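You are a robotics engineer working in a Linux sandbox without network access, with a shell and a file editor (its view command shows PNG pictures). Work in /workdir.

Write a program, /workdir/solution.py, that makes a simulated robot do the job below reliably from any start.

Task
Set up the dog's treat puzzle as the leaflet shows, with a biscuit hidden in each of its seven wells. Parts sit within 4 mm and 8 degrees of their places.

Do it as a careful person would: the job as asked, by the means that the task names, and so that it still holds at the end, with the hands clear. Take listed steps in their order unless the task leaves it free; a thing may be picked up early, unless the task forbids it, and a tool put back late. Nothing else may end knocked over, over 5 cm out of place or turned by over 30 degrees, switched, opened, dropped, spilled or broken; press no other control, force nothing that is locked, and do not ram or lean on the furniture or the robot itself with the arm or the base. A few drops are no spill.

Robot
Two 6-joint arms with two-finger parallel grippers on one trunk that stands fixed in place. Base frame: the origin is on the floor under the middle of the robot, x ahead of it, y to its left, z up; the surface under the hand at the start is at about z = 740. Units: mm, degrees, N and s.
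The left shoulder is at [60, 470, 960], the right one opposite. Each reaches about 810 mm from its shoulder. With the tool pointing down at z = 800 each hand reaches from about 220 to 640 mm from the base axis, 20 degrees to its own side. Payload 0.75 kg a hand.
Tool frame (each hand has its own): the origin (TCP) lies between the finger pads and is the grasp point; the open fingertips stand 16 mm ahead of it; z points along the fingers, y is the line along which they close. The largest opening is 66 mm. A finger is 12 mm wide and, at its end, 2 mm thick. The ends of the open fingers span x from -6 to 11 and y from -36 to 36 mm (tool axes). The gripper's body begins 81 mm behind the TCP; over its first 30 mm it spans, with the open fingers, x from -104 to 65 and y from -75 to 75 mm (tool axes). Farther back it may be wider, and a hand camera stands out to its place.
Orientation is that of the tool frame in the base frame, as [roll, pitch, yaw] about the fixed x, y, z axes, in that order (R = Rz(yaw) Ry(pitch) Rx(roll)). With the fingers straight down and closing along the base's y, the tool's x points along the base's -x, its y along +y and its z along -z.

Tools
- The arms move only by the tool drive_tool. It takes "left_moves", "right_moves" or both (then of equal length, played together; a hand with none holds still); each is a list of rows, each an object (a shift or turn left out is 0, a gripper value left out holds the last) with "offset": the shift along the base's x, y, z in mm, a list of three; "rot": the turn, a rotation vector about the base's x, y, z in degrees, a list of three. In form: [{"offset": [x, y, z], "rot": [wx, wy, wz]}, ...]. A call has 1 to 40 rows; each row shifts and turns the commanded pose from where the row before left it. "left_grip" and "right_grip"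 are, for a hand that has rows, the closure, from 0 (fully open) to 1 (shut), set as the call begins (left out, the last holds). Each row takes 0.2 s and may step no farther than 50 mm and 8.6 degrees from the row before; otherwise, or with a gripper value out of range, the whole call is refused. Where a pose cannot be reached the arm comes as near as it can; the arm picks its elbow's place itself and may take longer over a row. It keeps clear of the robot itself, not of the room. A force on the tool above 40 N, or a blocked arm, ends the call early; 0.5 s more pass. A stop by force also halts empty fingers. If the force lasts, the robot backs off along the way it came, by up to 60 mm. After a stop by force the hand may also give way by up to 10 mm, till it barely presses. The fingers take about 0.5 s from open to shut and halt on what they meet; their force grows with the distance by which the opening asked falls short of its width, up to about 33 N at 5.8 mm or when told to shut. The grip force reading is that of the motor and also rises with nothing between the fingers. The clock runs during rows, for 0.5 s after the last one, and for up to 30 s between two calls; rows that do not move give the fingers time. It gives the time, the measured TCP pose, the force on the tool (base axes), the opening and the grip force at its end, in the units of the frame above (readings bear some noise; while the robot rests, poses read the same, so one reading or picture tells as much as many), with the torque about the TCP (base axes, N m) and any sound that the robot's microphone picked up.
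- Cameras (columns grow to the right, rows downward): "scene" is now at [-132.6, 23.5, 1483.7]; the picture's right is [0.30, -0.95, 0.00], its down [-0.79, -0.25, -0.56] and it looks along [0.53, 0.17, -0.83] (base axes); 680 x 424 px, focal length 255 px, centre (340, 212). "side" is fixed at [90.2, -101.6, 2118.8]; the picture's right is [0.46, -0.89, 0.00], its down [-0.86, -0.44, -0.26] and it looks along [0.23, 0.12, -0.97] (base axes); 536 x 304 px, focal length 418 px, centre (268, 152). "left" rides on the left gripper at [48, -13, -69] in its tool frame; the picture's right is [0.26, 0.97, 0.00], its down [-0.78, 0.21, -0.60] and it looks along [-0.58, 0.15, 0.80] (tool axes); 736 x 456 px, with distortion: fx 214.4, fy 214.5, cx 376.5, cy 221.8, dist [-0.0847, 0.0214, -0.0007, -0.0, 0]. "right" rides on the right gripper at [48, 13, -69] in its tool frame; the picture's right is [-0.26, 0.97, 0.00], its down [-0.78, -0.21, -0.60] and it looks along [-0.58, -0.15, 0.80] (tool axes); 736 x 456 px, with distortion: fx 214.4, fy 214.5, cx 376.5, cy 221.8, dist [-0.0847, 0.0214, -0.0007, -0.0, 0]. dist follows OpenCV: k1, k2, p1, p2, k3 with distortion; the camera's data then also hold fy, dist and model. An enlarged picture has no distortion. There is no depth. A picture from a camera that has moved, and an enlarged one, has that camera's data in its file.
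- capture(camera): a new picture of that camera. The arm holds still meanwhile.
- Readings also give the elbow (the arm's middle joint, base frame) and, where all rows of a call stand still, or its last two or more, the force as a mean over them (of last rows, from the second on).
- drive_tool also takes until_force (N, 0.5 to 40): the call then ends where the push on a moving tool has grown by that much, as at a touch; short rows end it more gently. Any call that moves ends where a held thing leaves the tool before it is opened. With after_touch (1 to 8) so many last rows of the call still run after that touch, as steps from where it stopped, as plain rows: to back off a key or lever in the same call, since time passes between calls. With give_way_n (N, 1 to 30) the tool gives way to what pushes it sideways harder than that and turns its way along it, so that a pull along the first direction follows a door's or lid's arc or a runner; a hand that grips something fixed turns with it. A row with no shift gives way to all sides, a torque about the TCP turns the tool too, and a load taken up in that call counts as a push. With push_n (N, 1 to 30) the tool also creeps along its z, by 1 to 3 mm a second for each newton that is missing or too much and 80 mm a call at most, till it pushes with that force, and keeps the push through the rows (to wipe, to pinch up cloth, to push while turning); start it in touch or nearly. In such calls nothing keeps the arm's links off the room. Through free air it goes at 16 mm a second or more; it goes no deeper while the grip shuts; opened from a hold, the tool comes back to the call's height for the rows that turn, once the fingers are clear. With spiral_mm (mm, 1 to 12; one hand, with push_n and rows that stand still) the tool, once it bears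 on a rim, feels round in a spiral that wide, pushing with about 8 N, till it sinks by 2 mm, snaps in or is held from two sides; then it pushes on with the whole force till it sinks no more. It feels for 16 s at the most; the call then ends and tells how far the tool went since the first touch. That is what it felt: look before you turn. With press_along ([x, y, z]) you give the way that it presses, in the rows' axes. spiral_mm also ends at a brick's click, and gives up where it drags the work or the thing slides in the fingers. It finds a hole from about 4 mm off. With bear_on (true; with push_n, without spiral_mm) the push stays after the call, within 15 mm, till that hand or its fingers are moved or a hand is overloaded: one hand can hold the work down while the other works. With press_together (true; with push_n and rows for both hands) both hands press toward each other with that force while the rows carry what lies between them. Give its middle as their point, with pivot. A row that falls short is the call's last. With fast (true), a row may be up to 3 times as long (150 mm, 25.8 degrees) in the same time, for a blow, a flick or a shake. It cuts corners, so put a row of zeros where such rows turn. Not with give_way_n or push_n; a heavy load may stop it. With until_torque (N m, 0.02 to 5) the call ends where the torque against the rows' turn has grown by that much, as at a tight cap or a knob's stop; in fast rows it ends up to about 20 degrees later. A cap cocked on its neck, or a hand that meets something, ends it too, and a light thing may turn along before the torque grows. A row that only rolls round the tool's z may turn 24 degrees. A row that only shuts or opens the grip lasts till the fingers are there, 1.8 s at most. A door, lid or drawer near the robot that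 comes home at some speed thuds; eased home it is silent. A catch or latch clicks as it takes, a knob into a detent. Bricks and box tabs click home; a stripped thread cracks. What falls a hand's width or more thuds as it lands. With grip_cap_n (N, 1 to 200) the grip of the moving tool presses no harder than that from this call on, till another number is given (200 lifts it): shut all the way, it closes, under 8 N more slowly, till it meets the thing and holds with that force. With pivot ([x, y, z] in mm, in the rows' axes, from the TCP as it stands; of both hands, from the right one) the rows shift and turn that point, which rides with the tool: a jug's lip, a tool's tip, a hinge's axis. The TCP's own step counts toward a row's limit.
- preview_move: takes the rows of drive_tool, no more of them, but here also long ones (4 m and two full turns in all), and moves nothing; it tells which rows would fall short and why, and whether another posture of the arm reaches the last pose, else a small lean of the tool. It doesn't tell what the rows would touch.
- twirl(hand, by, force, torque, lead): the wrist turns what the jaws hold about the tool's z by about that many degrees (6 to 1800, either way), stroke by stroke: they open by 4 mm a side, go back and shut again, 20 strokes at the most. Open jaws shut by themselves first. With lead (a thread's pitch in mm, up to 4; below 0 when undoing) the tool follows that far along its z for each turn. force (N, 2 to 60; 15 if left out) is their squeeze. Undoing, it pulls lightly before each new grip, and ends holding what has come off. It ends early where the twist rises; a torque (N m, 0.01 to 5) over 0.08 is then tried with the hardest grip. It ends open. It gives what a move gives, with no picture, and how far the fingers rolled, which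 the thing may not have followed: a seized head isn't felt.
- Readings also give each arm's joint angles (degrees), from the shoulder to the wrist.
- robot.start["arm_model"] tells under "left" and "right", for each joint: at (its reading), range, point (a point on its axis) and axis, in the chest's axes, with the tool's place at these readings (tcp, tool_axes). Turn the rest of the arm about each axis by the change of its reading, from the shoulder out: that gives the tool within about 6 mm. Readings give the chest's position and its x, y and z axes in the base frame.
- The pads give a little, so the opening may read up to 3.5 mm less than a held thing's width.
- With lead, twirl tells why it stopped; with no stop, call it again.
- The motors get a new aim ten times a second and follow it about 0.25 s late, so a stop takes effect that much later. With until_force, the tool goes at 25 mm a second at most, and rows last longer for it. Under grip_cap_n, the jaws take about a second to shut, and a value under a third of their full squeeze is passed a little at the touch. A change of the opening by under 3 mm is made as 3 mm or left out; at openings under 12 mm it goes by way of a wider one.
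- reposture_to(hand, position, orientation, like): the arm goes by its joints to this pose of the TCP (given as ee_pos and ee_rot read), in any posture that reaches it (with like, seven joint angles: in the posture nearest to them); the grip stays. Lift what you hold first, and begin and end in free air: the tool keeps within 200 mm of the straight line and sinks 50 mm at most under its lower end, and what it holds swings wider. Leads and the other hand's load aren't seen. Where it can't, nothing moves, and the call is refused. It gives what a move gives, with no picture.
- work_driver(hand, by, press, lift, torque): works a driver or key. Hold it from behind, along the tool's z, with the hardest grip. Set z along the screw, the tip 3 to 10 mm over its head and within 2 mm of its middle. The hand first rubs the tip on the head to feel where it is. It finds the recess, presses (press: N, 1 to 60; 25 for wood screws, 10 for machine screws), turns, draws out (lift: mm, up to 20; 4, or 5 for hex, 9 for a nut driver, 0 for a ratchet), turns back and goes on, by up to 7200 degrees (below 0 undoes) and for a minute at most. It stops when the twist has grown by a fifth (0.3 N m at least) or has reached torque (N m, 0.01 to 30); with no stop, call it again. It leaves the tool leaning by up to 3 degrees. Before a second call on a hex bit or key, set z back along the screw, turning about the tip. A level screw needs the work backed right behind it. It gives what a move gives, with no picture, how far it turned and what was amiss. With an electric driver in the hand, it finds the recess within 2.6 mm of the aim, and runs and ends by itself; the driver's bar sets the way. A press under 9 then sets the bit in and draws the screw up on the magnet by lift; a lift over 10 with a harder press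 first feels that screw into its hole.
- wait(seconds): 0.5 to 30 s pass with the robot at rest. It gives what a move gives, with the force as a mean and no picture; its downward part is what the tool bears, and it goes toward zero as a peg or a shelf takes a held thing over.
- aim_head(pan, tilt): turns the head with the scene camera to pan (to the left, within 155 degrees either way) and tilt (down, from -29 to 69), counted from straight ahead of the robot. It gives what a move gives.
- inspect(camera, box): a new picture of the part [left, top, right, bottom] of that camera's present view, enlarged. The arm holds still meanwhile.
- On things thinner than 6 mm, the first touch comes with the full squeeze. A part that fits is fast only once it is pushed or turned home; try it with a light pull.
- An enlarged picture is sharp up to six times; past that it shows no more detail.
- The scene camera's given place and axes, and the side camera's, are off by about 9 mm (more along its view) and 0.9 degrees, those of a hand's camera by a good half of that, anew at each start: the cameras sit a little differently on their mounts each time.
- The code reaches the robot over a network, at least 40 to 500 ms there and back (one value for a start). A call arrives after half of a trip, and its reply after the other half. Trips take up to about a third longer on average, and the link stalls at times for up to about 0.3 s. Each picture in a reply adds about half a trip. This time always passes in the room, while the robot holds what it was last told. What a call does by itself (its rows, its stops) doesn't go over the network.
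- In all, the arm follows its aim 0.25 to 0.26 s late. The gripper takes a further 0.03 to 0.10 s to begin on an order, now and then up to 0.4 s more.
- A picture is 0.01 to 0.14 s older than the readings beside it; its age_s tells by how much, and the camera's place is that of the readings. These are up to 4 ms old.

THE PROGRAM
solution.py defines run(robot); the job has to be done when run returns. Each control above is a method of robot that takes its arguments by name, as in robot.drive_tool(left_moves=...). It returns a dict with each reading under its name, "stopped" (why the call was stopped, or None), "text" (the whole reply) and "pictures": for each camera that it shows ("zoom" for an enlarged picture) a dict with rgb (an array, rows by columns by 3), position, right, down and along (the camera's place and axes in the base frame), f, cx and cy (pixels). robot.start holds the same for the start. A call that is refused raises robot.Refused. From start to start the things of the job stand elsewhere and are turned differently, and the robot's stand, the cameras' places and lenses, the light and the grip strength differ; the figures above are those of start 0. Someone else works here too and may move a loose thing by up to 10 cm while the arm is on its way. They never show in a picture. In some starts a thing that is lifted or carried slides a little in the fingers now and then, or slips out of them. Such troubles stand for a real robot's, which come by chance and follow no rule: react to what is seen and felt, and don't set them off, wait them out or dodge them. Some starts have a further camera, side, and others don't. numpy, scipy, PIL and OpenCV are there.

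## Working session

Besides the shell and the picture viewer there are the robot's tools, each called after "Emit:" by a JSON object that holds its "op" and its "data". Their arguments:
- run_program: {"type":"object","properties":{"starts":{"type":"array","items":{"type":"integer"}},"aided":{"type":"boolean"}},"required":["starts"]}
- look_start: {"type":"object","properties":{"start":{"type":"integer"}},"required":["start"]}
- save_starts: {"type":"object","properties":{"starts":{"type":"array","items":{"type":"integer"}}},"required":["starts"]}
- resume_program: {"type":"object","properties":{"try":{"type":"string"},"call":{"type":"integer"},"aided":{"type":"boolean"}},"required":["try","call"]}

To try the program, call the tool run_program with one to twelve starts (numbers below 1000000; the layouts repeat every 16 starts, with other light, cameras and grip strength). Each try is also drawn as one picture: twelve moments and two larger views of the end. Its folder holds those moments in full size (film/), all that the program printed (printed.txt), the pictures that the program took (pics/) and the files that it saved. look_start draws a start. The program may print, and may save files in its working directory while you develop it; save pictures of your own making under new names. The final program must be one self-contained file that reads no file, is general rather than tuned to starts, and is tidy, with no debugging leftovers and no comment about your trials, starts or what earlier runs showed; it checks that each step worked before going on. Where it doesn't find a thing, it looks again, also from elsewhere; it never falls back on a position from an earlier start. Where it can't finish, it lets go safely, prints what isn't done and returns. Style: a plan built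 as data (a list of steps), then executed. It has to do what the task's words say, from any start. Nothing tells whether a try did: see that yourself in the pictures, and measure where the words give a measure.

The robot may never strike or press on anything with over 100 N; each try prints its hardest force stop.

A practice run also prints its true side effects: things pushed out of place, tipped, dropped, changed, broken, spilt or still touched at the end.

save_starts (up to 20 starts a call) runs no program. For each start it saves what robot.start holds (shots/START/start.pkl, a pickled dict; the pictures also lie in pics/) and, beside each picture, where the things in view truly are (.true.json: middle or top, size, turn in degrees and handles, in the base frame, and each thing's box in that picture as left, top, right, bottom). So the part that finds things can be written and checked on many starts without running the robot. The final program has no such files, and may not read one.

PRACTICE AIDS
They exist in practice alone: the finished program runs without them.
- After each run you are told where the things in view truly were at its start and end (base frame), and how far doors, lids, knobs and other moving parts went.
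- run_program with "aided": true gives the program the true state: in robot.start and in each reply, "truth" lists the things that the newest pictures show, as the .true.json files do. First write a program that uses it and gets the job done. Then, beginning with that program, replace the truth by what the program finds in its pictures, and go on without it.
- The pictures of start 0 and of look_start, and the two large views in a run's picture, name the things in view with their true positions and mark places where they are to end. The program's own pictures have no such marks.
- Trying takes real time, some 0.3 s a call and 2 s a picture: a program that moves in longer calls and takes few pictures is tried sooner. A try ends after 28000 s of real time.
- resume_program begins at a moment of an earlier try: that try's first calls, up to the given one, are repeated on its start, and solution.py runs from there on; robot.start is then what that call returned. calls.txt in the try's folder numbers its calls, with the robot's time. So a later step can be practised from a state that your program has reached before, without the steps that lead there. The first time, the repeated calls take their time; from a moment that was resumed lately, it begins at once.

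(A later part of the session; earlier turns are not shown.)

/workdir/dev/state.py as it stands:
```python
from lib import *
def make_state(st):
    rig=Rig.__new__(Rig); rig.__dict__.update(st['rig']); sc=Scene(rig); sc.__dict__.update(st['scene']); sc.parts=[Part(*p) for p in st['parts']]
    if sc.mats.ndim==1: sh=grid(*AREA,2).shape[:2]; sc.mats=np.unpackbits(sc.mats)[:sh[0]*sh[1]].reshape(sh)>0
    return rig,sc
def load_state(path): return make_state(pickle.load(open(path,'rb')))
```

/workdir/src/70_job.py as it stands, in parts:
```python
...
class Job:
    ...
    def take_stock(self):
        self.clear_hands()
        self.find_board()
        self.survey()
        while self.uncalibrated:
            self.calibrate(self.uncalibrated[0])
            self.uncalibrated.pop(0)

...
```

```bash
cd /workdir && cat src/20_shapes* 
```

```text
# ---------------------------------------------------------------- the things' shapes
# An edge point is a row: place (3), direction (3, anticlockwise round what it
# bounds as the camera sees it) and the number of the cue in which it shows.

COLOUR, LIGHT, CREASE, DOT = range(4)    # a crease shows as a step in light either way


def segment(a, b, cue, spacing=3.0):
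    a, b = np.array(a, float), np.array(b, float)
    count = max(int(round(norm(b - a) / spacing)), 1)
    places = a + (np.arange(count)[:, None] + 0.5) / count * (b - a)
    return np.c_[places, np.tile(unit(b - a), (count, 1)), np.full(count, cue)]


def chain(corners, z, cue, spacing=3.0):
    return np.vstack([segment((*a, z), (*b, z), cue, spacing) for a, b in zip(corners, corners[1:])])


def circle(x, y, z, radius, cue=0, count=40, hole=False):
    angle = (np.arange(count) + 0.5) / count * 2 * np.pi
    out = np.c_[np.cos(angle), np.sin(angle), np.zeros(count)]
    return np.c_[(x, y, z) + radius * out, np.cross(UP, out) * (-1 if hole else 1), np.full(count, cue)]


def turned(profile, x=0.0, y=0.0, count=40):
    """The corners of a round convex solid from its (radius, height) profile."""
    return np.vstack([circle(x, y, z, radius, count=count)[:, :3] for radius, z in profile])


def box(half_x, half_y, low, high, bevel=0.0):
    signs = np.array(list(itertools.product((-1, 1), repeat=3)))
    half = np.array([half_x, half_y, (high - low) / 2])
    return np.vstack([signs * (half - bevel * (1 - axis)) for axis in np.eye(3)]) + UP * (high + low) / 2


class Board:
    """The puzzle board: x runs along the track to its open end, y from the track to the ringed wells."""

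    HALF = (130.0, 88.0)
    DECK, WALL, LIP, RING, WELL_FLOOR = 27.0, 33.9, 37.9, 34.4, 9.7
    TRACK_Y, RING_Y = -43.0, 46.0
    TRACK_WELLS = [(x, -43.0) for x in (-81.0, -27.0, 27.0)]
    RING_WELLS = [(x, 46.0) for x in (-96.0, -32.0, 32.0, 96.0)]
    INNER, OUTER, LIP_END, LIP_GAP = (108.4, 29.0), (119.7, 38.8), 51.8, 22.1
    ENTRY = (80.3, -43.0)

    def __init__(self):
        (x, y), (xi, yi), (xo, yo), end, gap = self.HALF, self.INNER, self.OUTER, self.LIP_END, self.LIP_GAP
        track = [chain([(-xo, gap), (end, gap), (end, yo), (-xo, yo), (-xo, gap)], self.LIP, LIGHT),
                 chain([(-xo, -yo), (end, -yo), (end, -gap), (-xo, -gap), (-xo, -yo)], self.LIP, LIGHT),
                 chain([(end, -yo), (xo, -yo), (xo, yo), (end, yo)], self.WALL, LIGHT),
                 chain([(end, yi), (xi, yi), (xi, -yi), (end, -yi)], self.WALL, LIGHT),
                 chain([(-xo, gap), (-xo, -gap)], self.WALL, LIGHT),
                 chain([(-xi, -gap), (-xi, gap)], self.WALL, LIGHT)]
        rows = [np.vstack(track) + np.r_[0, self.TRACK_Y, np.zeros(5)],
                chain([(-x, -y), (x, -y), (x, y), (-x, y), (-x, -y)], self.DECK, COLOUR, 4.0)]
        for well in self.TRACK_WELLS + self.RING_WELLS:
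            rows += [circle(*well, self.DECK - 2, 14.4, LIGHT, 30, hole=True),
                     circle(*well, self.WELL_FLOOR, 14.4, LIGHT, 16)]
        for well in self.RING_WELLS:
            rows += [circle(*well, self.RING, 28.0, LIGHT, 48),
                     circle(*well, self.RING, 24.8, LIGHT, 24, hole=True),
                     circle(*well, self.RING - 2.8, 23.0, LIGHT, 36, hole=True)]
        self.rows, self.eye, self.in_sight = np.vstack(rows), np.zeros(3), None
        self.solids = [box(*self.HALF, 0, self.LIP)]

    @classmethod
    def height(cls, x, y):
        off = np.abs(y - cls.TRACK_Y)
        z = np.where((np.abs(x) < cls.HALF[0]) & (np.abs(y) < cls.HALF[1]), cls.DECK, 0.0)
        frame = (np.abs(x) < cls.OUTER[0]) & (off < cls.OUTER[1])
        z = np.where(frame & ((np.abs(x) > cls.INNER[0]) | (off > cls.INNER[1])), cls.WALL, z)
        z = np.where(frame & (x < cls.LIP_END) & (off > cls.LIP_GAP), cls.LIP, z)
        to_track = np.hypot(x + 27 - 54 * np.clip(np.round((x + 27) / 54), -1, 1), off)
        to_ring = np.hypot(x - 32 - 64 * np.clip(np.round((x - 32) / 64), -2, 1), y - cls.RING_Y)
        to_well = np.minimum(to_track, to_ring)
        z = np.where(to_well < 16.4, np.where(to_well < 14.4, cls.WELL_FLOOR, cls.DECK - 16.4 + to_well), z)
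        return np.where((to_ring > 23) & (to_ring < 28), cls.RING - 1.55 * np.clip(24.8 - to_ring, 0, None), z)

    @classmethod
    def shows(cls, points, eye):
        """Which of the points the board itself does not hide from the eye."""
        reach = np.r_[np.arange(1.5, 30, 1.5), np.arange(30, 110, 3.0)]
        ray = points[:, None] + unit(eye - points)[:, None] * reach[:, None]
        return (cls.height(ray[..., 0], ray[..., 1]) < ray[..., 2] + 0.3).all(1)

    def edges(self, eye):
        if self.in_sight is None or norm(eye - self.eye) > 0.03 * norm(eye):
            self.eye, self.in_sight = eye, self.rows[self.shows(self.rows[:, :3], eye)]
        return self.in_sight

    @staticmethod
    def cues(view):
        return [-view.tint.sum(2) / 1.4, view.light]


def outline(solids, eye, spacing):
    """Edge points on the outline of some convex solids, as the eye sees them."""
    to_middle = solids[0].mean(0) - eye
    ahead = unit(to_middle)
    right = unit(np.cross(ahead, np.eye(3)[np.abs(ahead).argmin()]))
    axes = np.array([right, np.cross(ahead, right), ahead]).T

    def flat(points):
        local = (points - eye) @ axes
        return local[:, :2] / np.maximum(local[:, 2:], 1) * norm(to_middle)

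    rims = [solid[cv2.convexHull(np.float32(flat(solid)), clockwise=True, returnPoints=False)[:, 0]]
            for solid in solids]
    rows = []
    for rim in rims:
        sides = np.roll(rim, -1, 0) - rim
        ends = np.cumsum(np.linalg.norm(sides, axis=1))
        at = np.arange(0.5 * spacing, ends[-1], spacing)
        j = np.searchsorted(ends, at)
        places = rim[j] + sides[j] - unit(sides[j]) * (ends[j] - at)[:, None]
        free = np.ones(len(at), bool)
        for other in (flat(r) for r in rims if r is not rim):
            along, to = unit(np.roll(other, -1, 0) - other), flat(places)[:, None] - other
            free &= (along[:, 0] * to[..., 1] - along[:, 1] * to[..., 0]).max(1) > 0.4
        rows.append(np.c_[places, unit(sides[j]), np.full(len(at), COLOUR)][free])
    return np.vstack(rows)


def slab(x_low, x_high, y_low, y_high, z):
    return np.array([[x, y, z] for x in (x_low, x_high) for y in (y_low, y_high)], float)


class Fingers:
    """Both fingers at an opening, in the tool's axes."""

    END = np.array([3.6, 0.0, 15.0])    # midway between their ends

    def __init__(self, gap):
        root = np.r_[slab(-21.2, 21.5, 5.2, 5.2, -43), slab(-14.0, 20.6, 25.0, 25.0, -43)]
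        tip = np.r_[slab(-1.5, 7.5, 0, 0, 15), slab(-1.5, 8.7, 0.3, 0.3, 15), root]
        ring = circle(20.5, -56.0, 0, 11.5, count=16)[:, [0, 2, 1]]
        knuckle = np.r_[root, ring + (0, 6, 0), ring + (0, 28, 0)]
        carriage = np.r_[root, slab(-24, 20, 7, 30, -63), slab(-14, 20, 8, 40, -86)]
        self.solids = [(solid + (0, gap / 2, 0)) * (1, side, 1) for solid in (tip, knuckle, carriage) for side in (-1, 1)]

    def edges(self, eye):
        rows = outline(self.solids[:2], eye, 1.0)
        return rows[rows[:, 2] > -29]

    @staticmethod
    def cues(view):
        return [-view.grey / 150]


class Shape:
    """A loose part as a few convex solids, standing on z = 0."""

    def __init__(self, solids, rests, period=0, marks=(), shaded=0.0):
        self.solids, self.points = solids, np.vstack(solids)
        self.rests = rests      # how it comes to rest when it tumbles: its lean, and the azimuth that it fell towards
        self.period = period    # it looks the same after a turn by so many degrees; 0 if it is round
        self.marks = np.vstack([np.zeros((0, 7)), *marks])     # edges on its top and its underside
        self.clear = [solid[solid[:, 2] >= shaded] for solid in solids]     # from afar, what is lower is lost in shade
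        self.radius, self.height = np.hypot(*self.points[:, :2].T).max(), self.points[:, 2].max()
        self.half_width, self.middle = self.points[:, 0].max(), self.clear[0][:, 2].mean()
        self.tipping = np.arctan2(self.half_width, self.middle) / DEG

    def edges(self, eye):
        places, along, cue = self.marks[:, :3], self.marks[:, 3:6], self.marks[:, 6]
        to_eye, near = unit(eye - places), norm(eye) < 300
        facing = (np.cross(along, UP) * to_eye).sum(1) > 0.1
        shown = (to_eye[:, 2] * np.where(places[:, 2] > 0, 1, -1) > 0.15) & ((cue == DOT) | near & (facing | (cue == LIGHT)))
        return np.vstack([outline(self.solids if near else self.clear, eye, self.radius / 20 + 0.5), self.marks[shown]])


LOBES = list(itertools.product((-5.0, 5.0), (-17.0, 17.0)))
LOBE_TOPS = np.vstack([circle(*lobe, 28.1, 5, CREASE, 12, far_half) for lobe in LOBES for far_half in (False, True)])
BISCUIT = Shape([turned([(12, 0), (13, 1.4), (13, 13.5), (11.9, 14.9)])], [(90, 0)],
                marks=[circle(0, 0, 15.1, 5.8, DOT, 32), circle(0, 0, 14.9, 11.9, CREASE, 40)])
CUP = Shape([turned([(22, 0), (22.2, 4), (18, 41.2), (6, 45)])], [(96, 0), (180, 0)],
            marks=[circle(0, 0, 41.2, 18, CREASE, 60), circle(0, 0, 0, 18.5, LIGHT, 60)])
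COVER = Shape([box(26.5, 28, 0, 4.5, 0.8), turned([(10, 4.5), (10, 25.6), (8.6, 27)], count=24)], [(128, 0), (127, 90), (180, 0)], 180,
              [circle(0, 0, 26.5, 9.4, CREASE, 40, far_half) for far_half in (False, True)])
BONE = Shape([box(26.5, 28, 0, 12.1, 0.8), box(6, 17, 12, 27, 2)]
             + [turned([(7, 12), (7, 26), (5, 28.1)], *lobe, 16) for lobe in LOBES], [(134, 0), (106, 90), (180, 0)], 180,
             [LOBE_TOPS[np.abs(LOBE_TOPS[:, 0]) > 3.5]], shaded=11)

# Tints are log ratios of red to green and of green to blue, against the board's grey.
TINTS = {"wood": (0.21, 0.31), "mat": (-0.3, 0.07), "grey": (0.03, 0.03), "biscuit": (0.37, 0.54), "dot": (0.62, 0.24),
         "orange": (0.66, 0.9), "deep orange": (0.72, 1.3), "yellow": (0.15, 0.85), "deep yellow": (0.25, 1.3),
         "red": (1.0, 0.15), "green": (-0.52, 0.7), "blue": (-0.25, -0.38)}


@dataclass
class Kind:
    shape: Shape
    tints: tuple        # the names of those that it shows
    pure: tuple         # the tint that its outline is measured against
    pale: float = 0.0   # how much its brightness counts as well

    def cues(self, view):
        colour = self.pale * np.log(view.grey + 12) - np.hypot(*(view.tint - np.float32(self.pure)).transpose(2, 0, 1))
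        return [colour, view.light, view.light, view.tint[..., 0] - view.tint[..., 1]]


KINDS = {"biscuit": Kind(BISCUIT, ("biscuit", "dot"), (0.6, 0.9)),
         "blue": Kind(COVER, ("blue",), (-0.5, -0.9)),
         "red": Kind(COVER, ("red", "dot"), (1.6, 0.15)),
         "yellow": Kind(COVER, ("yellow", "deep yellow"), (0.2, 2.1)),
         "bone": Kind(BONE, ("grey",), (0.08, 0.08), 0.4),
         "green": Kind(CUP, ("green",), (-0.9, 1.0)),
         "orange": Kind(CUP, ("orange", "deep orange"), (0.9, 1.4))}
```

```bash
cd /workdir && cat src/10_geometry* src/30_vision* src/40_kin* src/45_rig*
```

```text
import itertools
from collections import Counter
from contextlib import suppress
from dataclasses import dataclass
from functools import cached_property, lru_cache

import cv2
import numpy as np
from scipy.spatial.transform import Rotation

# ---------------------------------------------------------------- rigid motions
# Poses are 4 x 4 matrices in mm. A small motion is six numbers: a rotation
# vector (radians), then a shift, both in the axes of the thing that moves.

DEG = np.pi / 180
UP = np.array([0.0, 0.0, 1.0])
TABLE = 740.0


def pose(position=(0, 0, 0), rotation=np.eye(3)):
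    T = np.zeros(np.broadcast_shapes(np.shape(position)[:-1], np.shape(rotation)[:-2]) + (4, 4))
    T[..., :3, :3], T[..., :3, 3], T[..., 3, 3] = rotation, position, 1
    return T


def turn_about(axis, degrees):
    i, j = (axis + 1) % 3, (axis + 2) % 3
    c, s = np.cos(degrees * DEG), np.sin(degrees * DEG)
    R = np.zeros(np.shape(degrees) + (3, 3))
    R[..., axis, axis], R[..., i, i], R[..., j, j], R[..., j, i], R[..., i, j] = 1, c, c, s, -s
    return R


def rot_y(degrees):
    return turn_about(1, degrees)


def rot_z(degrees):
    return turn_about(2, degrees)


def inv(T):
    return pose(-T[:3, :3].T @ T[:3, 3], T[:3, :3].T)


def apply(T, points):
    if T.ndim > 2:
        return points @ T[:, :3, :3].transpose(0, 2, 1) + T[:, None, :3, 3]
    return np.asarray(points, float) @ T[:3, :3].T + T[:3, 3]


def motion(x):
    return pose(x[3:], Rotation.from_rotvec(x[:3]).as_matrix())


def motion_of(T):
    return np.r_[Rotation.from_matrix(T[:3, :3]).as_rotvec(), T[:3, 3]]


def raised(T, height):
    return pose(UP * height) @ T


def spun(T, degrees):
    """The pose turned about its own z."""
    return T @ pose(rotation=rot_z(degrees))


def norm(v):
    return float(np.linalg.norm(v))


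def unit(v):
    return v / (np.linalg.norm(v, axis=-1, keepdims=True) + 1e-12)


def wrap(degrees, period=360):
    return (degrees + period / 2) % period - period / 2


def yaw_of(T):
    return np.arctan2(T[1, 0] - T[0, 1], T[0, 0] + T[1, 1]) / DEG


def lean_of(T):
    return np.arccos(np.clip(T[2, 2], -1, 1)) / DEG


def spread(turn, shift, frame=None):
    """Covariance of a small motion (degrees, mm) about a frame given in the mover's axes."""
    cov = np.diag(np.r_[np.broadcast_to(turn, 3) * DEG, np.broadcast_to(shift, 3)] ** 2)
    return cov if frame is None else adjoint(frame) @ cov @ adjoint(frame).T


def adjoint(T):
    R = T[:3, :3]
    return np.block([[R, np.zeros((3, 3))], [np.cross(T[:3, 3], R.T).T, R]])


# ---------------------------------------------------------------- fitting shapes to pictures


def project(lens, points):
    """Pixels of points given in the camera's axes."""
    depth = np.maximum(points[..., 2], 1e-3)
    x, y = points[..., 0] / depth, points[..., 1] / depth
    if lens.get("dist") is not None:
        k1, k2, p1, p2, k3 = lens["dist"]
        r2 = np.minimum(x * x + y * y, 9.0)
        gain = 1 + r2 * (k1 + r2 * (k2 + r2 * k3))
        x, y = (x * gain + 2 * p1 * x * y + p2 * (r2 + 2 * x * x),
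                y * gain + 2 * p2 * x * y + p1 * (r2 + 2 * y * y))
    pixels = np.stack([lens["f"] * x + lens["cx"], lens.get("fy", lens["f"]) * y + lens["cy"]], -1)
    return np.clip(pixels - 0.5, -1e4, 1e4)


def sample(image, pixels):
    pixels = pixels.astype(np.float32)
    return cv2.remap(image, pixels[..., 0], pixels[..., 1], cv2.INTER_LINEAR,
                     borderMode=cv2.BORDER_REPLICATE)


class View:
    """A picture with its lens, the pose given for its camera and what is known to block it."""

    def __init__(self, name, picture, cast=(0, 0)):
        self.name, self.lens = name, picture
        self.rgb = picture["rgb"]
        self.size = np.array(self.rgb.shape[1::-1])
        axes = np.array([picture["right"], picture["down"], picture["along"]]).T
        self.given = pose(picture["position"], Rotation.from_matrix(axes).as_matrix())
        r, g, b = np.log(np.float32(self.rgb) + 12).transpose(2, 0, 1)
        self.grey = cv2.GaussianBlur(np.float32(self.rgb).mean(2), (0, 0), 0.8)
        self.light = (self.grey + 12) / (cv2.GaussianBlur(self.grey, (0, 0), 7) + 12)
        self.tint = cv2.GaussianBlur(np.dstack([r - g, g - b]), (0, 0), 0.9) - np.float32(cast)
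        self.blocked = np.zeros(self.light.shape, bool)

    @cached_property
    def labels(self):
        return np.argmin([np.square(self.tint - np.float32(tint)).sum(2) for tint in TINTS.values()], 0)

    def coloured(self, names):
        return np.isin(self.labels, [list(TINTS).index(name) for name in names])

    def pixels(self, T, points):
        """Pixels of a thing's points; T is its pose in the camera's axes."""
        return project(self.lens, apply(T, points))

    def inside(self, pixels, margin=3):
        return ((pixels > margin) & (pixels < self.size - 1 - margin)).all(-1)

    def silhouette(self, T, solids, grow=0):
        mask = np.zeros(self.light.shape, np.uint8)
        for solid in solids:
            points = apply(T, solid)
            points = points[points[:, 2] > 4]
            if len(points) < 3:
                continue
            corners = points[cv2.convexHull(np.float32(points[:, :2] / points[:, 2:]), returnPoints=False)[:, 0]]
            steps = np.linspace(0, 1, 6, endpoint=False)[:, None]
            rim = corners[:, None] + steps * (np.roll(corners, -1, 0) - corners)[:, None]
            polygon = np.round(project(self.lens, rim.reshape(-1, 3))).astype(np.int32)
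            cv2.fillPoly(mask, [polygon], 1)
        return grown(mask, grow)


def grown(mask, pixels):
    """The mask grown by so many pixels, or shrunk if they are below 0."""
    size = 2 * abs(int(round(pixels))) + 1
    change = cv2.dilate if pixels > 0 else cv2.erode
    return change(mask.astype(np.uint8), cv2.getStructuringElement(cv2.MORPH_ELLIPSE, (size, size))) > 0


@dataclass
class Fit:
    pose: np.ndarray    # of the thing, in the camera's axes
    cov: np.ndarray
    match: float        # share of the edges in sight that were found
    count: int          # edge points in sight


class Tracker:
    """Fits a shape's edges to a view. Each edge names a cue: a picture that is higher on its inner side."""

    BINS = 12

    def __init__(self, view, shape, cues, blocked=None):
        self.view, self.shape = view, shape
        self.cues = [np.float32(c) for c in cues]
        self.blocked = view.blocked if blocked is None else view.blocked | blocked

    def edges(self, T):
        """The edge points in sight, with their pixels and outward normals."""
        edges = self.shape.edges(inv(T)[:3, 3])
        pixels, normals = self.normals(T, edges)
        keep = self.view.inside(pixels) & (apply(T, edges[:, :3])[:, 2] > 10)
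        keep[keep] = ~self.blocked[pixels[keep, 1].astype(int), pixels[keep, 0].astype(int)]
        return edges[keep], pixels[keep], normals[keep]

    def normals(self, T, edges):
        pixels = self.view.pixels(T, edges[:, :3])
        along = unit(self.view.pixels(T, edges[:, :3] + 0.2 * edges[:, 3:6]) - pixels)
        return pixels, np.c_[-along[:, 1], along[:, 0]]

    def steps(self, edges, pixels, normals, window):
        """For each edge point: how far along its normal the likeliest step lies, and how clear it is."""
        s = np.arange(-2.5 * window - 1, 2.5 * window + 1.01, 0.5)
        drop = np.zeros((len(edges), len(s) - 2), np.float32)
        along = np.c_[normals[:, 1], -normals[:, 0]]
        for k, cue in enumerate(self.cues):
            mine = edges[:, 6] == k
            for side in (-1.5, 0, 1.5) if mine.any() else ():
                line = sample(cue, (pixels + side * along)[mine, None] + normals[mine, None] * s[:, None])
                drop[mine] += (line[:, :-2] - line[:, 2:]) / 3
        drop = np.where(edges[:, 6:] == CREASE, np.abs(drop), drop)
        s, mid = s[2:-2], drop[:, 1:-1]
        peak = (mid >= drop[:, :-2]) & (mid > drop[:, 2:]) & (mid > 0.012)
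        merit = np.where(peak, np.sqrt(np.clip(mid, 0, 0.15)) * np.exp(-0.5 * (s / window) ** 2), 0)
        rows, j = np.arange(len(edges)), merit.argmax(1)
        a, b, c = drop[rows, j], drop[rows, j + 1], drop[rows, j + 2]
        offsets = s[j] + np.clip(0.25 * (a - c) / np.minimum(a - 2 * b + c, -1e-9), -0.5, 0.5)
        return offsets, np.where(merit.max(1) > 0, np.clip(b / 0.05, 0, 1), 0)

    def refine(self, T, guess, cov, windows=(3, 2, 1.5, 1, 1)):
        """Robust Gauss-Newton from T, with a prior of that covariance round the guess."""
        prior = np.linalg.inv(cov)
        nudges = np.diag([1e-4] * 3 + [1e-2] * 3)
        for window in windows:
            edges, pixels, normals = self.edges(T)
            if len(edges) < 12:
                return Fit(T, cov, 0.0, 0)
            offsets, clear = self.steps(edges, pixels, normals, window)
            J = np.array([((self.view.pixels(T @ motion(d), edges[:, :3]) - pixels) * normals).sum(1) / d.sum()
                          for d in nudges]).T
            away, x = motion_of(inv(guess) @ T), np.zeros(6)
            for scale in (1.0, 0.6, 0.4, 0.4):
                w = clear / (1 + ((offsets - J @ x) / (scale * window)) ** 2) / (1.5 * window) ** 2
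                information = (J.T * w) @ J + prior
                x = np.linalg.solve(information, (J.T * w) @ offsets - prior @ away)
            T = T @ motion(x)
        found = clear * np.exp(-0.5 * ((offsets - J @ x) / (0.9 * window)) ** 2)
        return Fit(T, np.linalg.inv(information), float(found.mean()), len(edges))

    def fields(self, box, shrink):
        """Thin edges of each cue within the box, sorted by direction."""
        fields = []
        for number, cue in enumerate(self.cues):
            cue = cv2.resize(cue[box], None, fx=1 / shrink, fy=1 / shrink, interpolation=cv2.INTER_AREA)
            gx, gy = (-cv2.Sobel(cue, cv2.CV_32F, *order) / 8 for order in ((1, 0), (0, 1)))
            size = np.hypot(gx, gy) + 1e-9
            grid, step = np.dstack(np.mgrid[:cue.shape[0], :cue.shape[1]][::-1]), np.dstack([gx, gy]) / size[..., None]
            ridge = (size >= sample(size, grid + step)) & (size > sample(size, grid - step))
            strength = ridge * np.clip((size - 0.008) / 0.04, 0, 1)
            turn = np.arctan2(gy, gx) / (2 * np.pi) * self.BINS
            period = self.BINS / 2 if number == CREASE else self.BINS
            fields += [np.float32(strength * np.clip(1.5 - abs(wrap(turn - k, period)), 0, 1)) for k in range(self.BINS)]
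        return fields

    def search(self, guess, cov, tries=1500, keep=4):
        """A coarse search over the prior, narrowing round the best poses; they are then refined."""
        rng = np.random.default_rng(0)
        edges, pixels, normals = self.edges(guess)
        if len(edges) < 12:
            return Fit(guess, cov, 0.0, 0)
        edges = edges[rng.permutation(len(edges))[:220]]
        pixels, normals = self.normals(guess, edges)
        root = np.linalg.cholesky(cov)

        def cast(z):
            x = z @ root.T
            R = guess[:3, :3] @ Rotation.from_rotvec(x[:, :3]).as_matrix()
            return project(self.view.lens, edges[:, :3] @ R.transpose(0, 2, 1) + apply(guess, x[:, 3:])[:, None])

        z = rng.normal(size=(tries, 6))
        reach = np.median(np.linalg.norm(cast(z[:100]) - pixels, axis=2))
        low = np.clip(pixels.min(0) - 3 * reach - 8, 0, None).astype(int)
        high = np.minimum(pixels.max(0) + 3 * reach + 8, self.view.size).astype(int)
        shrink = 2 if reach > 8 else 1
        fields = self.fields(np.s_[low[1]:high[1], low[0]:high[0]], shrink)
        layer = (edges[:, 6] * self.BINS + np.round(
            np.arctan2(normals[:, 1], normals[:, 0]) / (2 * np.pi) * self.BINS) % self.BINS).astype(int)
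        for level, width in enumerate((0.5, 0.35, 0.25, 0.17, 0.11, 0.07)):
            if level % 2 == 0:
                blur = max(0.6 * width * reach / shrink, 1.0)
                near = np.array([np.minimum(cv2.GaussianBlur(f, (0, 0), blur) * 2.5 * blur, 1) for f in fields])
                near[:, [0, -1]] = near[:, :, [0, -1]] = 0
            at = np.clip(((cast(z) + 0.5 - low) / shrink).astype(int), 0, np.array(near.shape[:0:-1]) - 1)
            merit = near[layer, at[..., 1], at[..., 0]].mean(1) - 0.003 * (z * z).sum(1)
            ranked = z[np.argsort(-merit)]
            best = distinct(ranked[:400], 1.6 * width + 0.3, 30 - 4 * level)
            z = np.r_[best, best[rng.integers(len(best), size=tries)] + 0.8 * width * rng.normal(size=(tries, 6))]
        fits = [self.refine(guess @ motion(root @ b), guess, cov) for b in best[:keep]]
        return max(fits, key=lambda fit: fit.match)


def distinct(ranked, apart, count):
    """The first few rows that lie apart from all those before them."""
    kept = []
    while len(ranked) and len(kept) < count:
        kept.append(ranked[0])
        ranked = ranked[np.linalg.norm(ranked - ranked[0], axis=1) > apart]
    return np.array(kept)


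# ---------------------------------------------------------------- the arms

SHOULDERS = {"left": np.array([60.0, 470, 960]), "right": np.array([60.0, -470, 960])}
UPPER_ARM, UPPER_ARM_BEND, FOREARM, HAND_LENGTH = 305.9, 11.31, 300.0, 199.8
FULL_GAP = 66.0
PLATFORM_FRONT, PLATFORM_TOP = 172.0, 830.0     # of the plate that bears the arms


def tool_axes(azimuth, tilt):
    """Fingers down, their tips then swung out by the tilt towards the azimuth; camera underneath."""
    return rot_z(azimuth) @ rot_y(180 - tilt)


def forward(side, q):
    q = np.transpose(q)
    R = rot_z(q[0])
    p = SHOULDERS[side] + (R @ rot_y(q[1] + UPPER_ARM_BEND))[..., 2] * UPPER_ARM
    R = R @ rot_y(q[1] + q[2])
    p = p + R[..., 2] * FOREARM
    R = R @ rot_z(q[3]) @ rot_y(q[4]) @ rot_z(q[5])
    return pose(p + R[..., 2] * HAND_LENGTH, R)


def wrist_of(T):
    return T[..., :3, 3] - T[..., :3, 2] * HAND_LENGTH


def joints(side, T):
    """Joint angles with the elbow up; beyond reach, those of the straight arm."""
    x, y, z = (wrist_of(T) - SHOULDERS[side]).T
    waist = np.arctan2(y, x) / DEG
    elbow = np.arccos(np.clip((x * x + y * y + z * z - UPPER_ARM ** 2 - FOREARM ** 2) / (2 * UPPER_ARM * FOREARM), -1, 1))
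    shoulder = np.arctan2(np.hypot(x, y), z) - np.arctan2(FOREARM * np.sin(elbow), UPPER_ARM + FOREARM * np.cos(elbow))
    M = rot_y(-(shoulder + elbow) / DEG) @ rot_z(-waist) @ T[..., :3, :3]
    return np.stack([waist, shoulder / DEG - UPPER_ARM_BEND, elbow / DEG + UPPER_ARM_BEND,
                     np.arctan2(M[..., 1, 2], M[..., 0, 2]) / DEG, np.arccos(np.clip(M[..., 2, 2], -1, 1)) / DEG,
                     np.arctan2(M[..., 2, 1], -M[..., 2, 0]) / DEG], -1)


def difference(goal, now):
    """Shift (mm) and turn (degrees) from one pose to another, in base axes."""
    turn = Rotation.from_matrix(goal[..., :3, :3] @ np.swapaxes(now[..., :3, :3], -1, -2))
    return np.concatenate([goal[..., :3, 3] - now[..., :3, 3], turn.as_rotvec(degrees=True)], -1)


def line(A, B):
    """Poses on the straight way from A to B."""
    d = np.linspace(0, 1, 12)[:, None] * difference(B, A)
    return pose(A[:3, 3] + d[:, :3], Rotation.from_rotvec(d[:, 3:], degrees=True).as_matrix() @ A[:3, :3])


def read_pose(reply, side):
    return pose(reply[side + "_ee_pos"], Rotation.from_euler("xyz", reply[side + "_ee_rot"], degrees=True).as_matrix())


class Rig:
    """A Kalman filter for the board's place and the errors of the joints' readings and the cameras' mounts."""

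    BOARD = np.s_[0:3]
    MOUNT = {"scene": np.s_[3:9], "left": np.s_[9:15], "right": np.s_[15:21]}
    JOINTS = {"left": np.s_[21:27], "right": np.s_[27:33]}

    def __init__(self, start):
        self.x = np.zeros(33)
        hand_mount, hand_joints = [0.5, 0.5, 0.5, 3, 3, 9], [0.9, 0.9, 1.3, 2, 2, 2]
        self.P = np.diag(np.r_[500, 500, 90, 0.9, 0.9, 0.9, 7, 7, 18, hand_mount, hand_mount, hand_joints, hand_joints] ** 2)
        self.mounts = {side: inv(read_pose(start, side)) @ View(side, start["pictures"][side]).given for side in SHOULDERS}

    @property
    def board(self):
        x, y, yaw = self.x[self.BOARD]
        return pose((x, y, TABLE), rot_z(yaw))

    def suppose_board(self, x, y, yaw):
        self.x[self.BOARD], self.P[self.BOARD], self.P[:, self.BOARD] = (x, y, yaw), 0, 0
        self.loosen_board(10, 5)

    def loosen_board(self, shift, turn):
        self.P[self.BOARD, self.BOARD] += np.diag([shift, shift, turn]) ** 2

    def error(self, name):
        return motion(self.x[self.MOUNT[name]] * np.repeat([DEG, 1], 3))

    def mount(self, side):
        return self.mounts[side] @ self.error(side)

    def tool(self, side, read):
        return forward(side, joints(side, read) + self.x[self.JOINTS[side]])

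    def camera(self, view):
        if view.name not in SHOULDERS:
            return view.given @ self.error(view.name)
        return self.tool(view.name, view.given @ inv(self.mounts[view.name])) @ self.mount(view.name)

    def slope(self, seen):
        """What the function gives now, a pose, and how that moves with the state."""
        x, T = self.x, seen()
        columns = []
        for step in np.eye(len(x)) * 0.01:
            self.x = x + step
            columns.append(motion_of(inv(T) @ seen()) / 0.01)
        self.x = x
        return T, np.array(columns).T

    def expect(self, seen):
        T, H = self.slope(seen)
        return T, H @ self.P @ H.T

    def learn(self, seen, measured, noise):
        x = self.x
        for _ in range(3):
            T, H = self.slope(seen)
            gain = self.P @ H.T @ np.linalg.inv(H @ self.P @ H.T + noise)
            self.x = x + gain @ (motion_of(inv(T) @ measured) + H @ (self.x - x))
        self.P = self.P - gain @ H @ self.P
        self.P = (self.P + self.P.T) / 2
```

```bash
cd /workdir && dev/sq 020_start8 40 63 | head -40; grep -n "SPOILT\|SEAT\|SETBACK\|STEP\|TAKE\|TOOK\|found biscuit" runs/020_start11/dev.txt | cut -c1-170 | head -50; cat dev/show.py
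```

```text
[40] move left [-3.7 1.9 -13.1 1.2 0.5 -0.1] -> [-0.2 -0.1 0.4 -0.5 0.3 0.1] F [1.2 0.9 5. ]
[41] board 0.75/183 off [-0.2 0. -0.1 -0.5 -0.1 0.6] rest [-0.1 0. -0. -0.3 -0.1 0.5]
[41] track biscuit 0.65 at [-96.1 46. 23.2] lean 1.1 yaw -69.9 true [-95. 47. 22.6] tilt 5
[41] track biscuit 0.77 at [-96.1 47. 23.2] lean 4.8 yaw -69.9 true [-95. 47. 22.6] tilt 5
[42] move left [0. 0. 6.8 0. 0. 0. ] -> [-1.8 -0.1 -2.3 0.3 0.3 0.1] F [0.6 0.2 -4. ]
[43] move left [1.6 -4.7 0. 0. 0. 0. ] -> [-0.1 -0.5 3.6 -0.7 -0.7 0. ] F [-0.2 1.3 -3.9]
[43] SPOILT ('biscuit', (np.float64(-96.0), np.float64(46.0))) 5
[43] FIT biscuit True 9
[44] gap 33 -> 32.8 force 0.1 moved [1.3 -1.3 0.8]
[45] follow left [517.4 100.9 827.7] -> [1. -1.2 0.6 -0.2 -0.3 0. ] q [-39. 48. 60. 1. 61. 4.]
[46] board 0.85/477 off [-0.3 -0. 0. -0. -0.2 0.1] rest [-0.2 -0. 0. 0. -0.2 0. ]
[46] track biscuit 0.47 at [-96. 46.7 12.8] lean 0.2 yaw -70.0 true [-97. 47. 16.6] tilt 73
[46] track biscuit 0.48 at [-95.9 47.1 12.6] lean 0.9 yaw -70.0 true [-97. 47. 16.6] tilt 73
[46] SEAT biscuit None
[46] STEP 0 put biscuit to (-96.0, 46.0) t 123 cpu 22 real 118
[46] TAKE biscuit 0.82 at [-96. 46.7 12.8] lean 0.2 yaw -70.0 left tilt 5 cost 63.5 final True
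[47] follow left [517.9 109.2 823.1] -> [0.7 -0.3 0.7 -0.3 -0.2 -0.6] q [-39. 53. 50. 4. 73. -36.]
[48] board 0.83/504 off [-0.1 -0.1 -0.1 0.1 -0.2 0.2] rest [-0. -0.1 -0.1 0. -0.2 0.2]
[48] track biscuit 0.38 at [-97.5 46.6 12.4] lean 0.1 yaw -0.1 true [-97. 47. 16.6] tilt 73
[48] track biscuit 0.43 at [-97.3 49.3 9. ] lean 4.7 yaw -0.1 true [-97. 47. 16.6] tilt 73
[48] SEAT biscuit None
[48] found blue 0.79 at [-218.4 16.7 7.4] lean 0.0 yaw -15.4 true [-219. 18. 6.5] tilt 0 yaw -16
[48] SETBACK a biscuit part is not where it was
[48] NOTE failure
[49] gap 49.8 -> 49.8 force 0.1 moved [-0.1 -0.2 -0.5]
[50] follow left [518.5 108.7 850. ] -> [1.2 -2.1 1.3 -0.3 -0.2 0.3] q [-39. 52. 47. 4. 77. -37.]
[51] gap 66.0 -> 66.0 force 0.0 moved [-0.2 -0.8 2.3]
[52] follow left [260. 520. 1020.] -> [1.4 0.5 2.1 0.1 -0.4 0. ] q [14. -29. 125. 1. 84. 16.]
[53] reposture [-0. 0.3 -0.1 -0.3 -0.1 -0.1] time_s: 148.7 | left_ee_pos: [259.0, 520.8, 1020.7] | left_ee_rot: [179.7, 0.1, 179.9] | left_wrist_force: [0.1, 0.5, 3.0] | left_moment: [-0.0
[56] board 0.90/1231 off [-0. -0. -0. 0.2 -0.4 0. ] rest [-0. -0. -0. 0. -0. 0.]
[61] SURVEY 14 front 250.0 [('blu', 0.98), ('red', 0.98), ('bon', 0.97), ('yel', 0.93), ('ora', 0.9), ('gre', 0.84), ('bis', 0.84), ('bis', 0.83), ('bis', 0.83), ('ora', 0.82), ('bis', 0.76)
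[61] STEP 0 put biscuit to (-96.0, 46.0) t 152 cpu 41 real 163
[61] TAKE biscuit 0.83 at [105.3 -152.4 -0.1] lean 0.0 yaw -89.3 left tilt 15 cost 2.3 final True
[62] follow left [313.6 -89.4 810.3] -> [-1.1 2.3 0.3 -0.1 0.1 0.1] q [-65. 52. 56. -0. 58. 8.]
[63] found biscuit 0.86 at [105.8 -150.9 -3.6] lean 0.0 yaw -89.3 true [104. -153. -0.5] tilt 0

22:[27] STEP 0 put biscuit to (-96.0, 46.0) t 78 cpu 16 real 71
23:[27] TAKE biscuit 0.85 at [  88.6 -149.    -0. ] lean 0.0 yaw 86.6 left tilt 5 cost 1.7 final True
26:[30]   found biscuit 0.60 at [  95.7 -151.7   -0.8] lean 0.0 yaw 86.6 true [  94.6 -153.    -0.5] tilt 0
32:[35] TOOK ('left', 5, 290, 1.9, True)
46:[45] SPOILT ('biscuit', (np.float64(-96.0), np.float64(46.0))) 5
53:[48] SEAT biscuit None
54:[48] STEP 0 put biscuit to (-96.0, 46.0) t 126 cpu 21 real 120
55:[48] TAKE biscuit 0.60 at [-96.3  45.9  14.8] lean 0.2 yaw -60.0 left tilt 0 cost 47.3 final True
60:[50] SEAT biscuit None
61:[50]   found biscuit 0.70 at [-91.9  48.7  11.2] lean 36.4 yaw 86.6 true [-95.   46.7  15.6] tilt 38
65:[50] SEAT biscuit None
72:[55] TOOK None
73:[55] STEP 0 put biscuit to (-96.0, 46.0) t 149 cpu 26 real 141
74:[55] TAKE biscuit 0.70 at [-95.9  46.5  13.3] lean 0.0 yaw -0.0 left tilt 0 cost 59.5 final True
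79:[57] SEAT biscuit [-94.9  45.8]
80:[57] TOOK None
81:[57] STEP 1 put biscuit to (-81.0, -43.0) t 158 cpu 29 real 150
82:[57] TAKE biscuit 0.82 at [322.9  47.9   7. ] lean 0.0 yaw 86.6 right tilt 0 cost 2.9 final False
85:[60]   found biscuit 0.80 at [329.   43.6   9. ] lean 3.1 yaw 86.6 true [329.7  42.1   6.5] tilt 0
86:[60]   found biscuit 0.90 at [251.9  20.9   7.1] lean 0.0 yaw 86.6 true [252.9  18.4   6.5] tilt 0
91:[64] TOOK ('right', 0, 20, 2.9, False)
100:[70] STEP 1 put biscuit to (-81.0, -43.0) t 194 cpu 33 real 185
101:[70] TAKE biscuit 0.80 at [  10.3 -135.4   -2. ] lean 0.8 yaw -53.2 left tilt 0 cost 0.9 final True
104:[73]   found biscuit 0.60 at [  11.2 -135.2   -1.3] lean 0.0 yaw 86.6 true [   9.5 -136.    -0.5] tilt 0
109:[77] TOOK ('left', 0, 300, 0.9, True)
125:[85] SPOILT ('biscuit', (np.float64(-81.0), np.float64(-43.0))) 6.5
132:[88] SEAT biscuit None
133:[88] STEP 1 put biscuit to (-81.0, -43.0) t 237 cpu 38 real 229
134:[88] TAKE biscuit 0.60 at [-85.2 -51.1  30.4] lean 3.7 yaw -40.2 left tilt 0 cost 1.6 final True
139:[90] SEAT biscuit None
142:[90] SETBACK a biscuit part is not where it was
151:[103] STEP 1 put biscuit to (-81.0, -43.0) t 264 cpu 56 real 270
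152:[103] SETBACK a biscuit part is out of reach
156:[111] STEP 1 put biscuit to (-81.0, -43.0) t 278 cpu 68 real 293
157:[111] SETBACK a biscuit part is out of reach
161:[119] STEP 1 put biscuit to (-81.0, -43.0) t 292 cpu 80 real 315
162:[119] SETBACK a biscuit part is out of reach
166:[127] STEP 1 put biscuit to (-81.0, -43.0) t 306 cpu 92 real 339
167:[127] TAKE biscuit 0.49 at [-81.  -52.1  27.2] lean 9.8 yaw 86.4 left tilt 5 cost 3.4 final True
172:[130] SEAT biscuit None
174:[130] SETBACK a biscuit part is not where it was
183:[144] STEP 1 put biscuit to (-81.0, -43.0) t 356 cpu 108 real 389
184:[144] TAKE biscuit 0.47 at [-80.9 -52.2  27.2] lean 9.3 yaw 86.4 left tilt -10 cost 5.1 final True
189:[146] SEAT biscuit None
192:[146] SETBACK a biscuit part is not where it was
201:[159] STEP 1 put biscuit to (-81.0, -43.0) t 396 cpu 126 real 437
202:[159] TAKE biscuit 0.46 at [-80.9 -52.2  27.3] lean 9.1 yaw 86.4 left tilt 5 cost 5.2 final True
207:[162] SEAT biscuit None
208:[162] SETBACK a biscuit part is not where it was
217:[176] STEP 1 put biscuit to (-81.0, -43.0) t 442 cpu 145 real 490
"""show.py run:call ... -> pics/m1.png, crops round the last tracked part of each call"""
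from state import *
import re
from functools import lru_cache
@lru_cache(4)
def run_data(d):
    caps=[int(l.split()[0]) for l in open(d+'/calls.txt') if 'capture' in l or 'inspect' in l]
    pics=sorted((f for f in glob.glob(d+'/pics/*.png') if '/000_' not in f),key=lambda f:int(os.path.basename(f).split('_')[0]))
    return dict(zip(caps[len(caps)-len(pics):],pics)),pickle.load(open(d+'/events.pkl','rb'))[0],{r[0]:r[3] for r in pickle.load(open(d+'/raw.pkl','rb'))}
@lru_cache(2)
def looks_of(d): return pickle.load(open(d+'/looks.pkl','rb')) if os.path.exists(d+'/looks.pkl') else {}
def view_at(d,call):
    pics,ev,raw=run_data(d); f=pics[call]; name=f[:-4].split('_')[-1].replace('zoom','scene')
    looks=looks_of(d)
    if call in looks: rig,sc=make_state(pickle.loads(pickle.dumps(looks[call])))
    else: rig,sc=load_state(d+'/state%d.pkl'%max([n for n in (int(g.split('state')[1][:-4]) for g in glob.glob(d+'/state*.pkl')) if n<=call] or [27]))
    r=raw[max(n for n in raw if n<call)]; v=sc.view(name,loadpic(f[:-4]),r[name+'_finger_gap'] if name!='scene' else None)
    if name!='scene': v.given=read_pose(r,name)@rig.mounts[name]
    return sc,v,[e for e in ev if e[0]==call]
if __name__=='__main__':
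    ims=[]
    for a in sys.argv[1:]:
        d,call,*k=a.split(':'); d='runs/'+d; sc,v,ev=view_at(d,int(call)); ev=[e for e in ev if e[2]!='board']
        if k==['w'] or not ev: ims.append(cv2.resize(v.rgb[...,::-1],(484,300))[:,92:392].copy()); continue
        e=ev[int(k[0]) if k else -1]; ims.append(crop_fit(sc,v,Part(e[2],sc.rig.camera(v)@e[3],e[4])))
    montage(ims,min(len(ims),4),(300,300))
```

```bash
cd /workdir && cd dev && cd .. && python3 dev/show.py 020_start8:41 020_start8:46 020_start8:48 020_start8:85 020_start11:48 020_start11:50 020_start11:88 020_start11:90 && dev/sq 020_start11 84 91
```

```text
[84] move left [0. 0. 5.3 0. 0. 0. ] -> [0.2 -0.2 -0. -0.1 -0.1 0. ] F [3.8 -3.5 -4.5]
[85] move left [-5.9 2.7 0. 0. 0. 0. ] -> [-0.7 0. 0.9 1.2 1.3 -0.1] F [2.2 -1.6 -4.3]
[85] SPOILT ('biscuit', (np.float64(-81.0), np.float64(-43.0))) 6.5
[85] FIT biscuit True 8
[86] gap 33 -> 33.2 force 0.0 moved [-0.4 -0.7 0.6]
[87] follow left [379.3 110.8 826. ] -> [0.8 -0.6 0.3 0. 0.1 0.1] q [-48. 36. 82. -1. 62. -44.]
[88] board 0.81/533 off [-0. 0.1 0. -0. 0.2 0.3] rest [-0. 0.1 0. -0. 0.1 0.3]
[88] track biscuit 0.25 at [-80.9 -42.8 11.9] lean 0.1 yaw -40.0 true [-80.1 -41.5 16.6] tilt 76
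[88] track biscuit 0.33 at [-80.2 -41.3 10.4] lean 2.8 yaw -40.0 true [-80.1 -41.5 16.6] tilt 76
[88] SEAT biscuit None
[88] STEP 1 put biscuit to (-81.0, -43.0) t 237 cpu 38 real 229
[88] TAKE biscuit 0.60 at [-85.2 -51.1 30.4] lean 3.7 yaw -40.2 left tilt 0 cost 1.6 final True
[89] follow left [380. 112. 841.] -> [-0.3 0.1 1.7 -0.1 -0. 0.2] q [-48. 35. 80. 0. 67. -54.]
[90] board 0.80/584 off [-0. 0.1 0. -0.1 -0.1 0.3] rest [-0. 0.1 0. -0.1 -0. 0.2]
[90] track biscuit 0.32 at [-82.3 -42.7 11.2] lean 0.1 yaw 0.0 true [-80.1 -41.5 16.6] tilt 76
[90] track biscuit 0.31 at [-80.9 -41.5 9.5] lean 4.7 yaw -0.0 true [-80.1 -41.5 16.6] tilt 76
[90] SEAT biscuit None
[90] found blue 0.79 at [-247.6 -22.3 7.1] lean 0.0 yaw 21.0 true [-247.1 -21.8 6.5] tilt 0 yaw 21
[90] found yellow 0.75 at [-192.1 -111.7 6.3] lean 0.1 yaw -12.0 true [-191.2 -110.9 6.5] tilt 0 yaw -12
[90] SETBACK a biscuit part is not where it was
[90] NOTE failure
[91] gap 50.0 -> 50.2 force 0.1 moved [1.6 -1.7 3.9]
```

View /workdir/pics/m1.png

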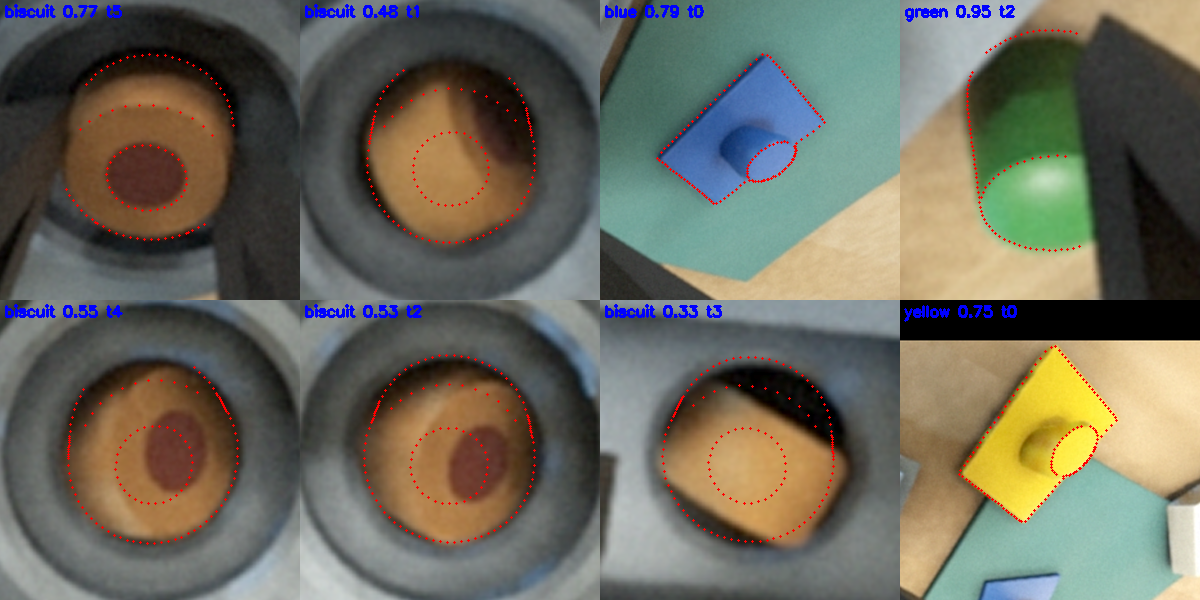

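```bash
cd /workdir
cat dev/state.py dev/edit.py; ls runs/014_start8 | head -20; ls runs/013_start2 | head; grep -c SEAT runs/014*/dev.txt
```

```text
from lib import *
def make_state(st):
    rig=Rig.__new__(Rig); rig.__dict__.update(st['rig']); sc=Scene(rig); sc.__dict__.update(st['scene']); sc.parts=[Part(*p) for p in st['parts']]
    if sc.mats.ndim==1: sh=grid(*AREA,2).shape[:2]; sc.mats=np.unpackbits(sc.mats)[:sh[0]*sh[1]].reshape(sh)>0
    return rig,sc
def load_state(path): return make_state(pickle.load(open(path,'rb')))
def edit(p,*pairs):
    p='/workdir/'+p; s=open(p).read()
    for a,b in pairs:
        assert s.count(a)==1,(s.count(a),a); s=s.replace(a,b)
    open(p,'w').write(s)
calls.txt
dev.txt
events.pkl
film
film.png
looks.pkl
pics
printed.txt
raw.pkl
solution.py
state104.pkl
state119.pkl
state133.pkl
state148.pkl
state164.pkl
state180.pkl
state196.pkl
state210.pkl
state225.pkl
state242.pkl
calls.txt
dev.txt
events.pkl
film
film.png
pics
printed.txt
raw.pkl
solution.py
state107.pkl
runs/014_start10/dev.txt:26
runs/014_start11/dev.txt:28
runs/014_start12/dev.txt:27
runs/014_start13/dev.txt:27
runs/014_start14/dev.txt:30
runs/014_start15/dev.txt:27
runs/014_start8/dev.txt:27
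runs/014_start9/dev.txt:26
```

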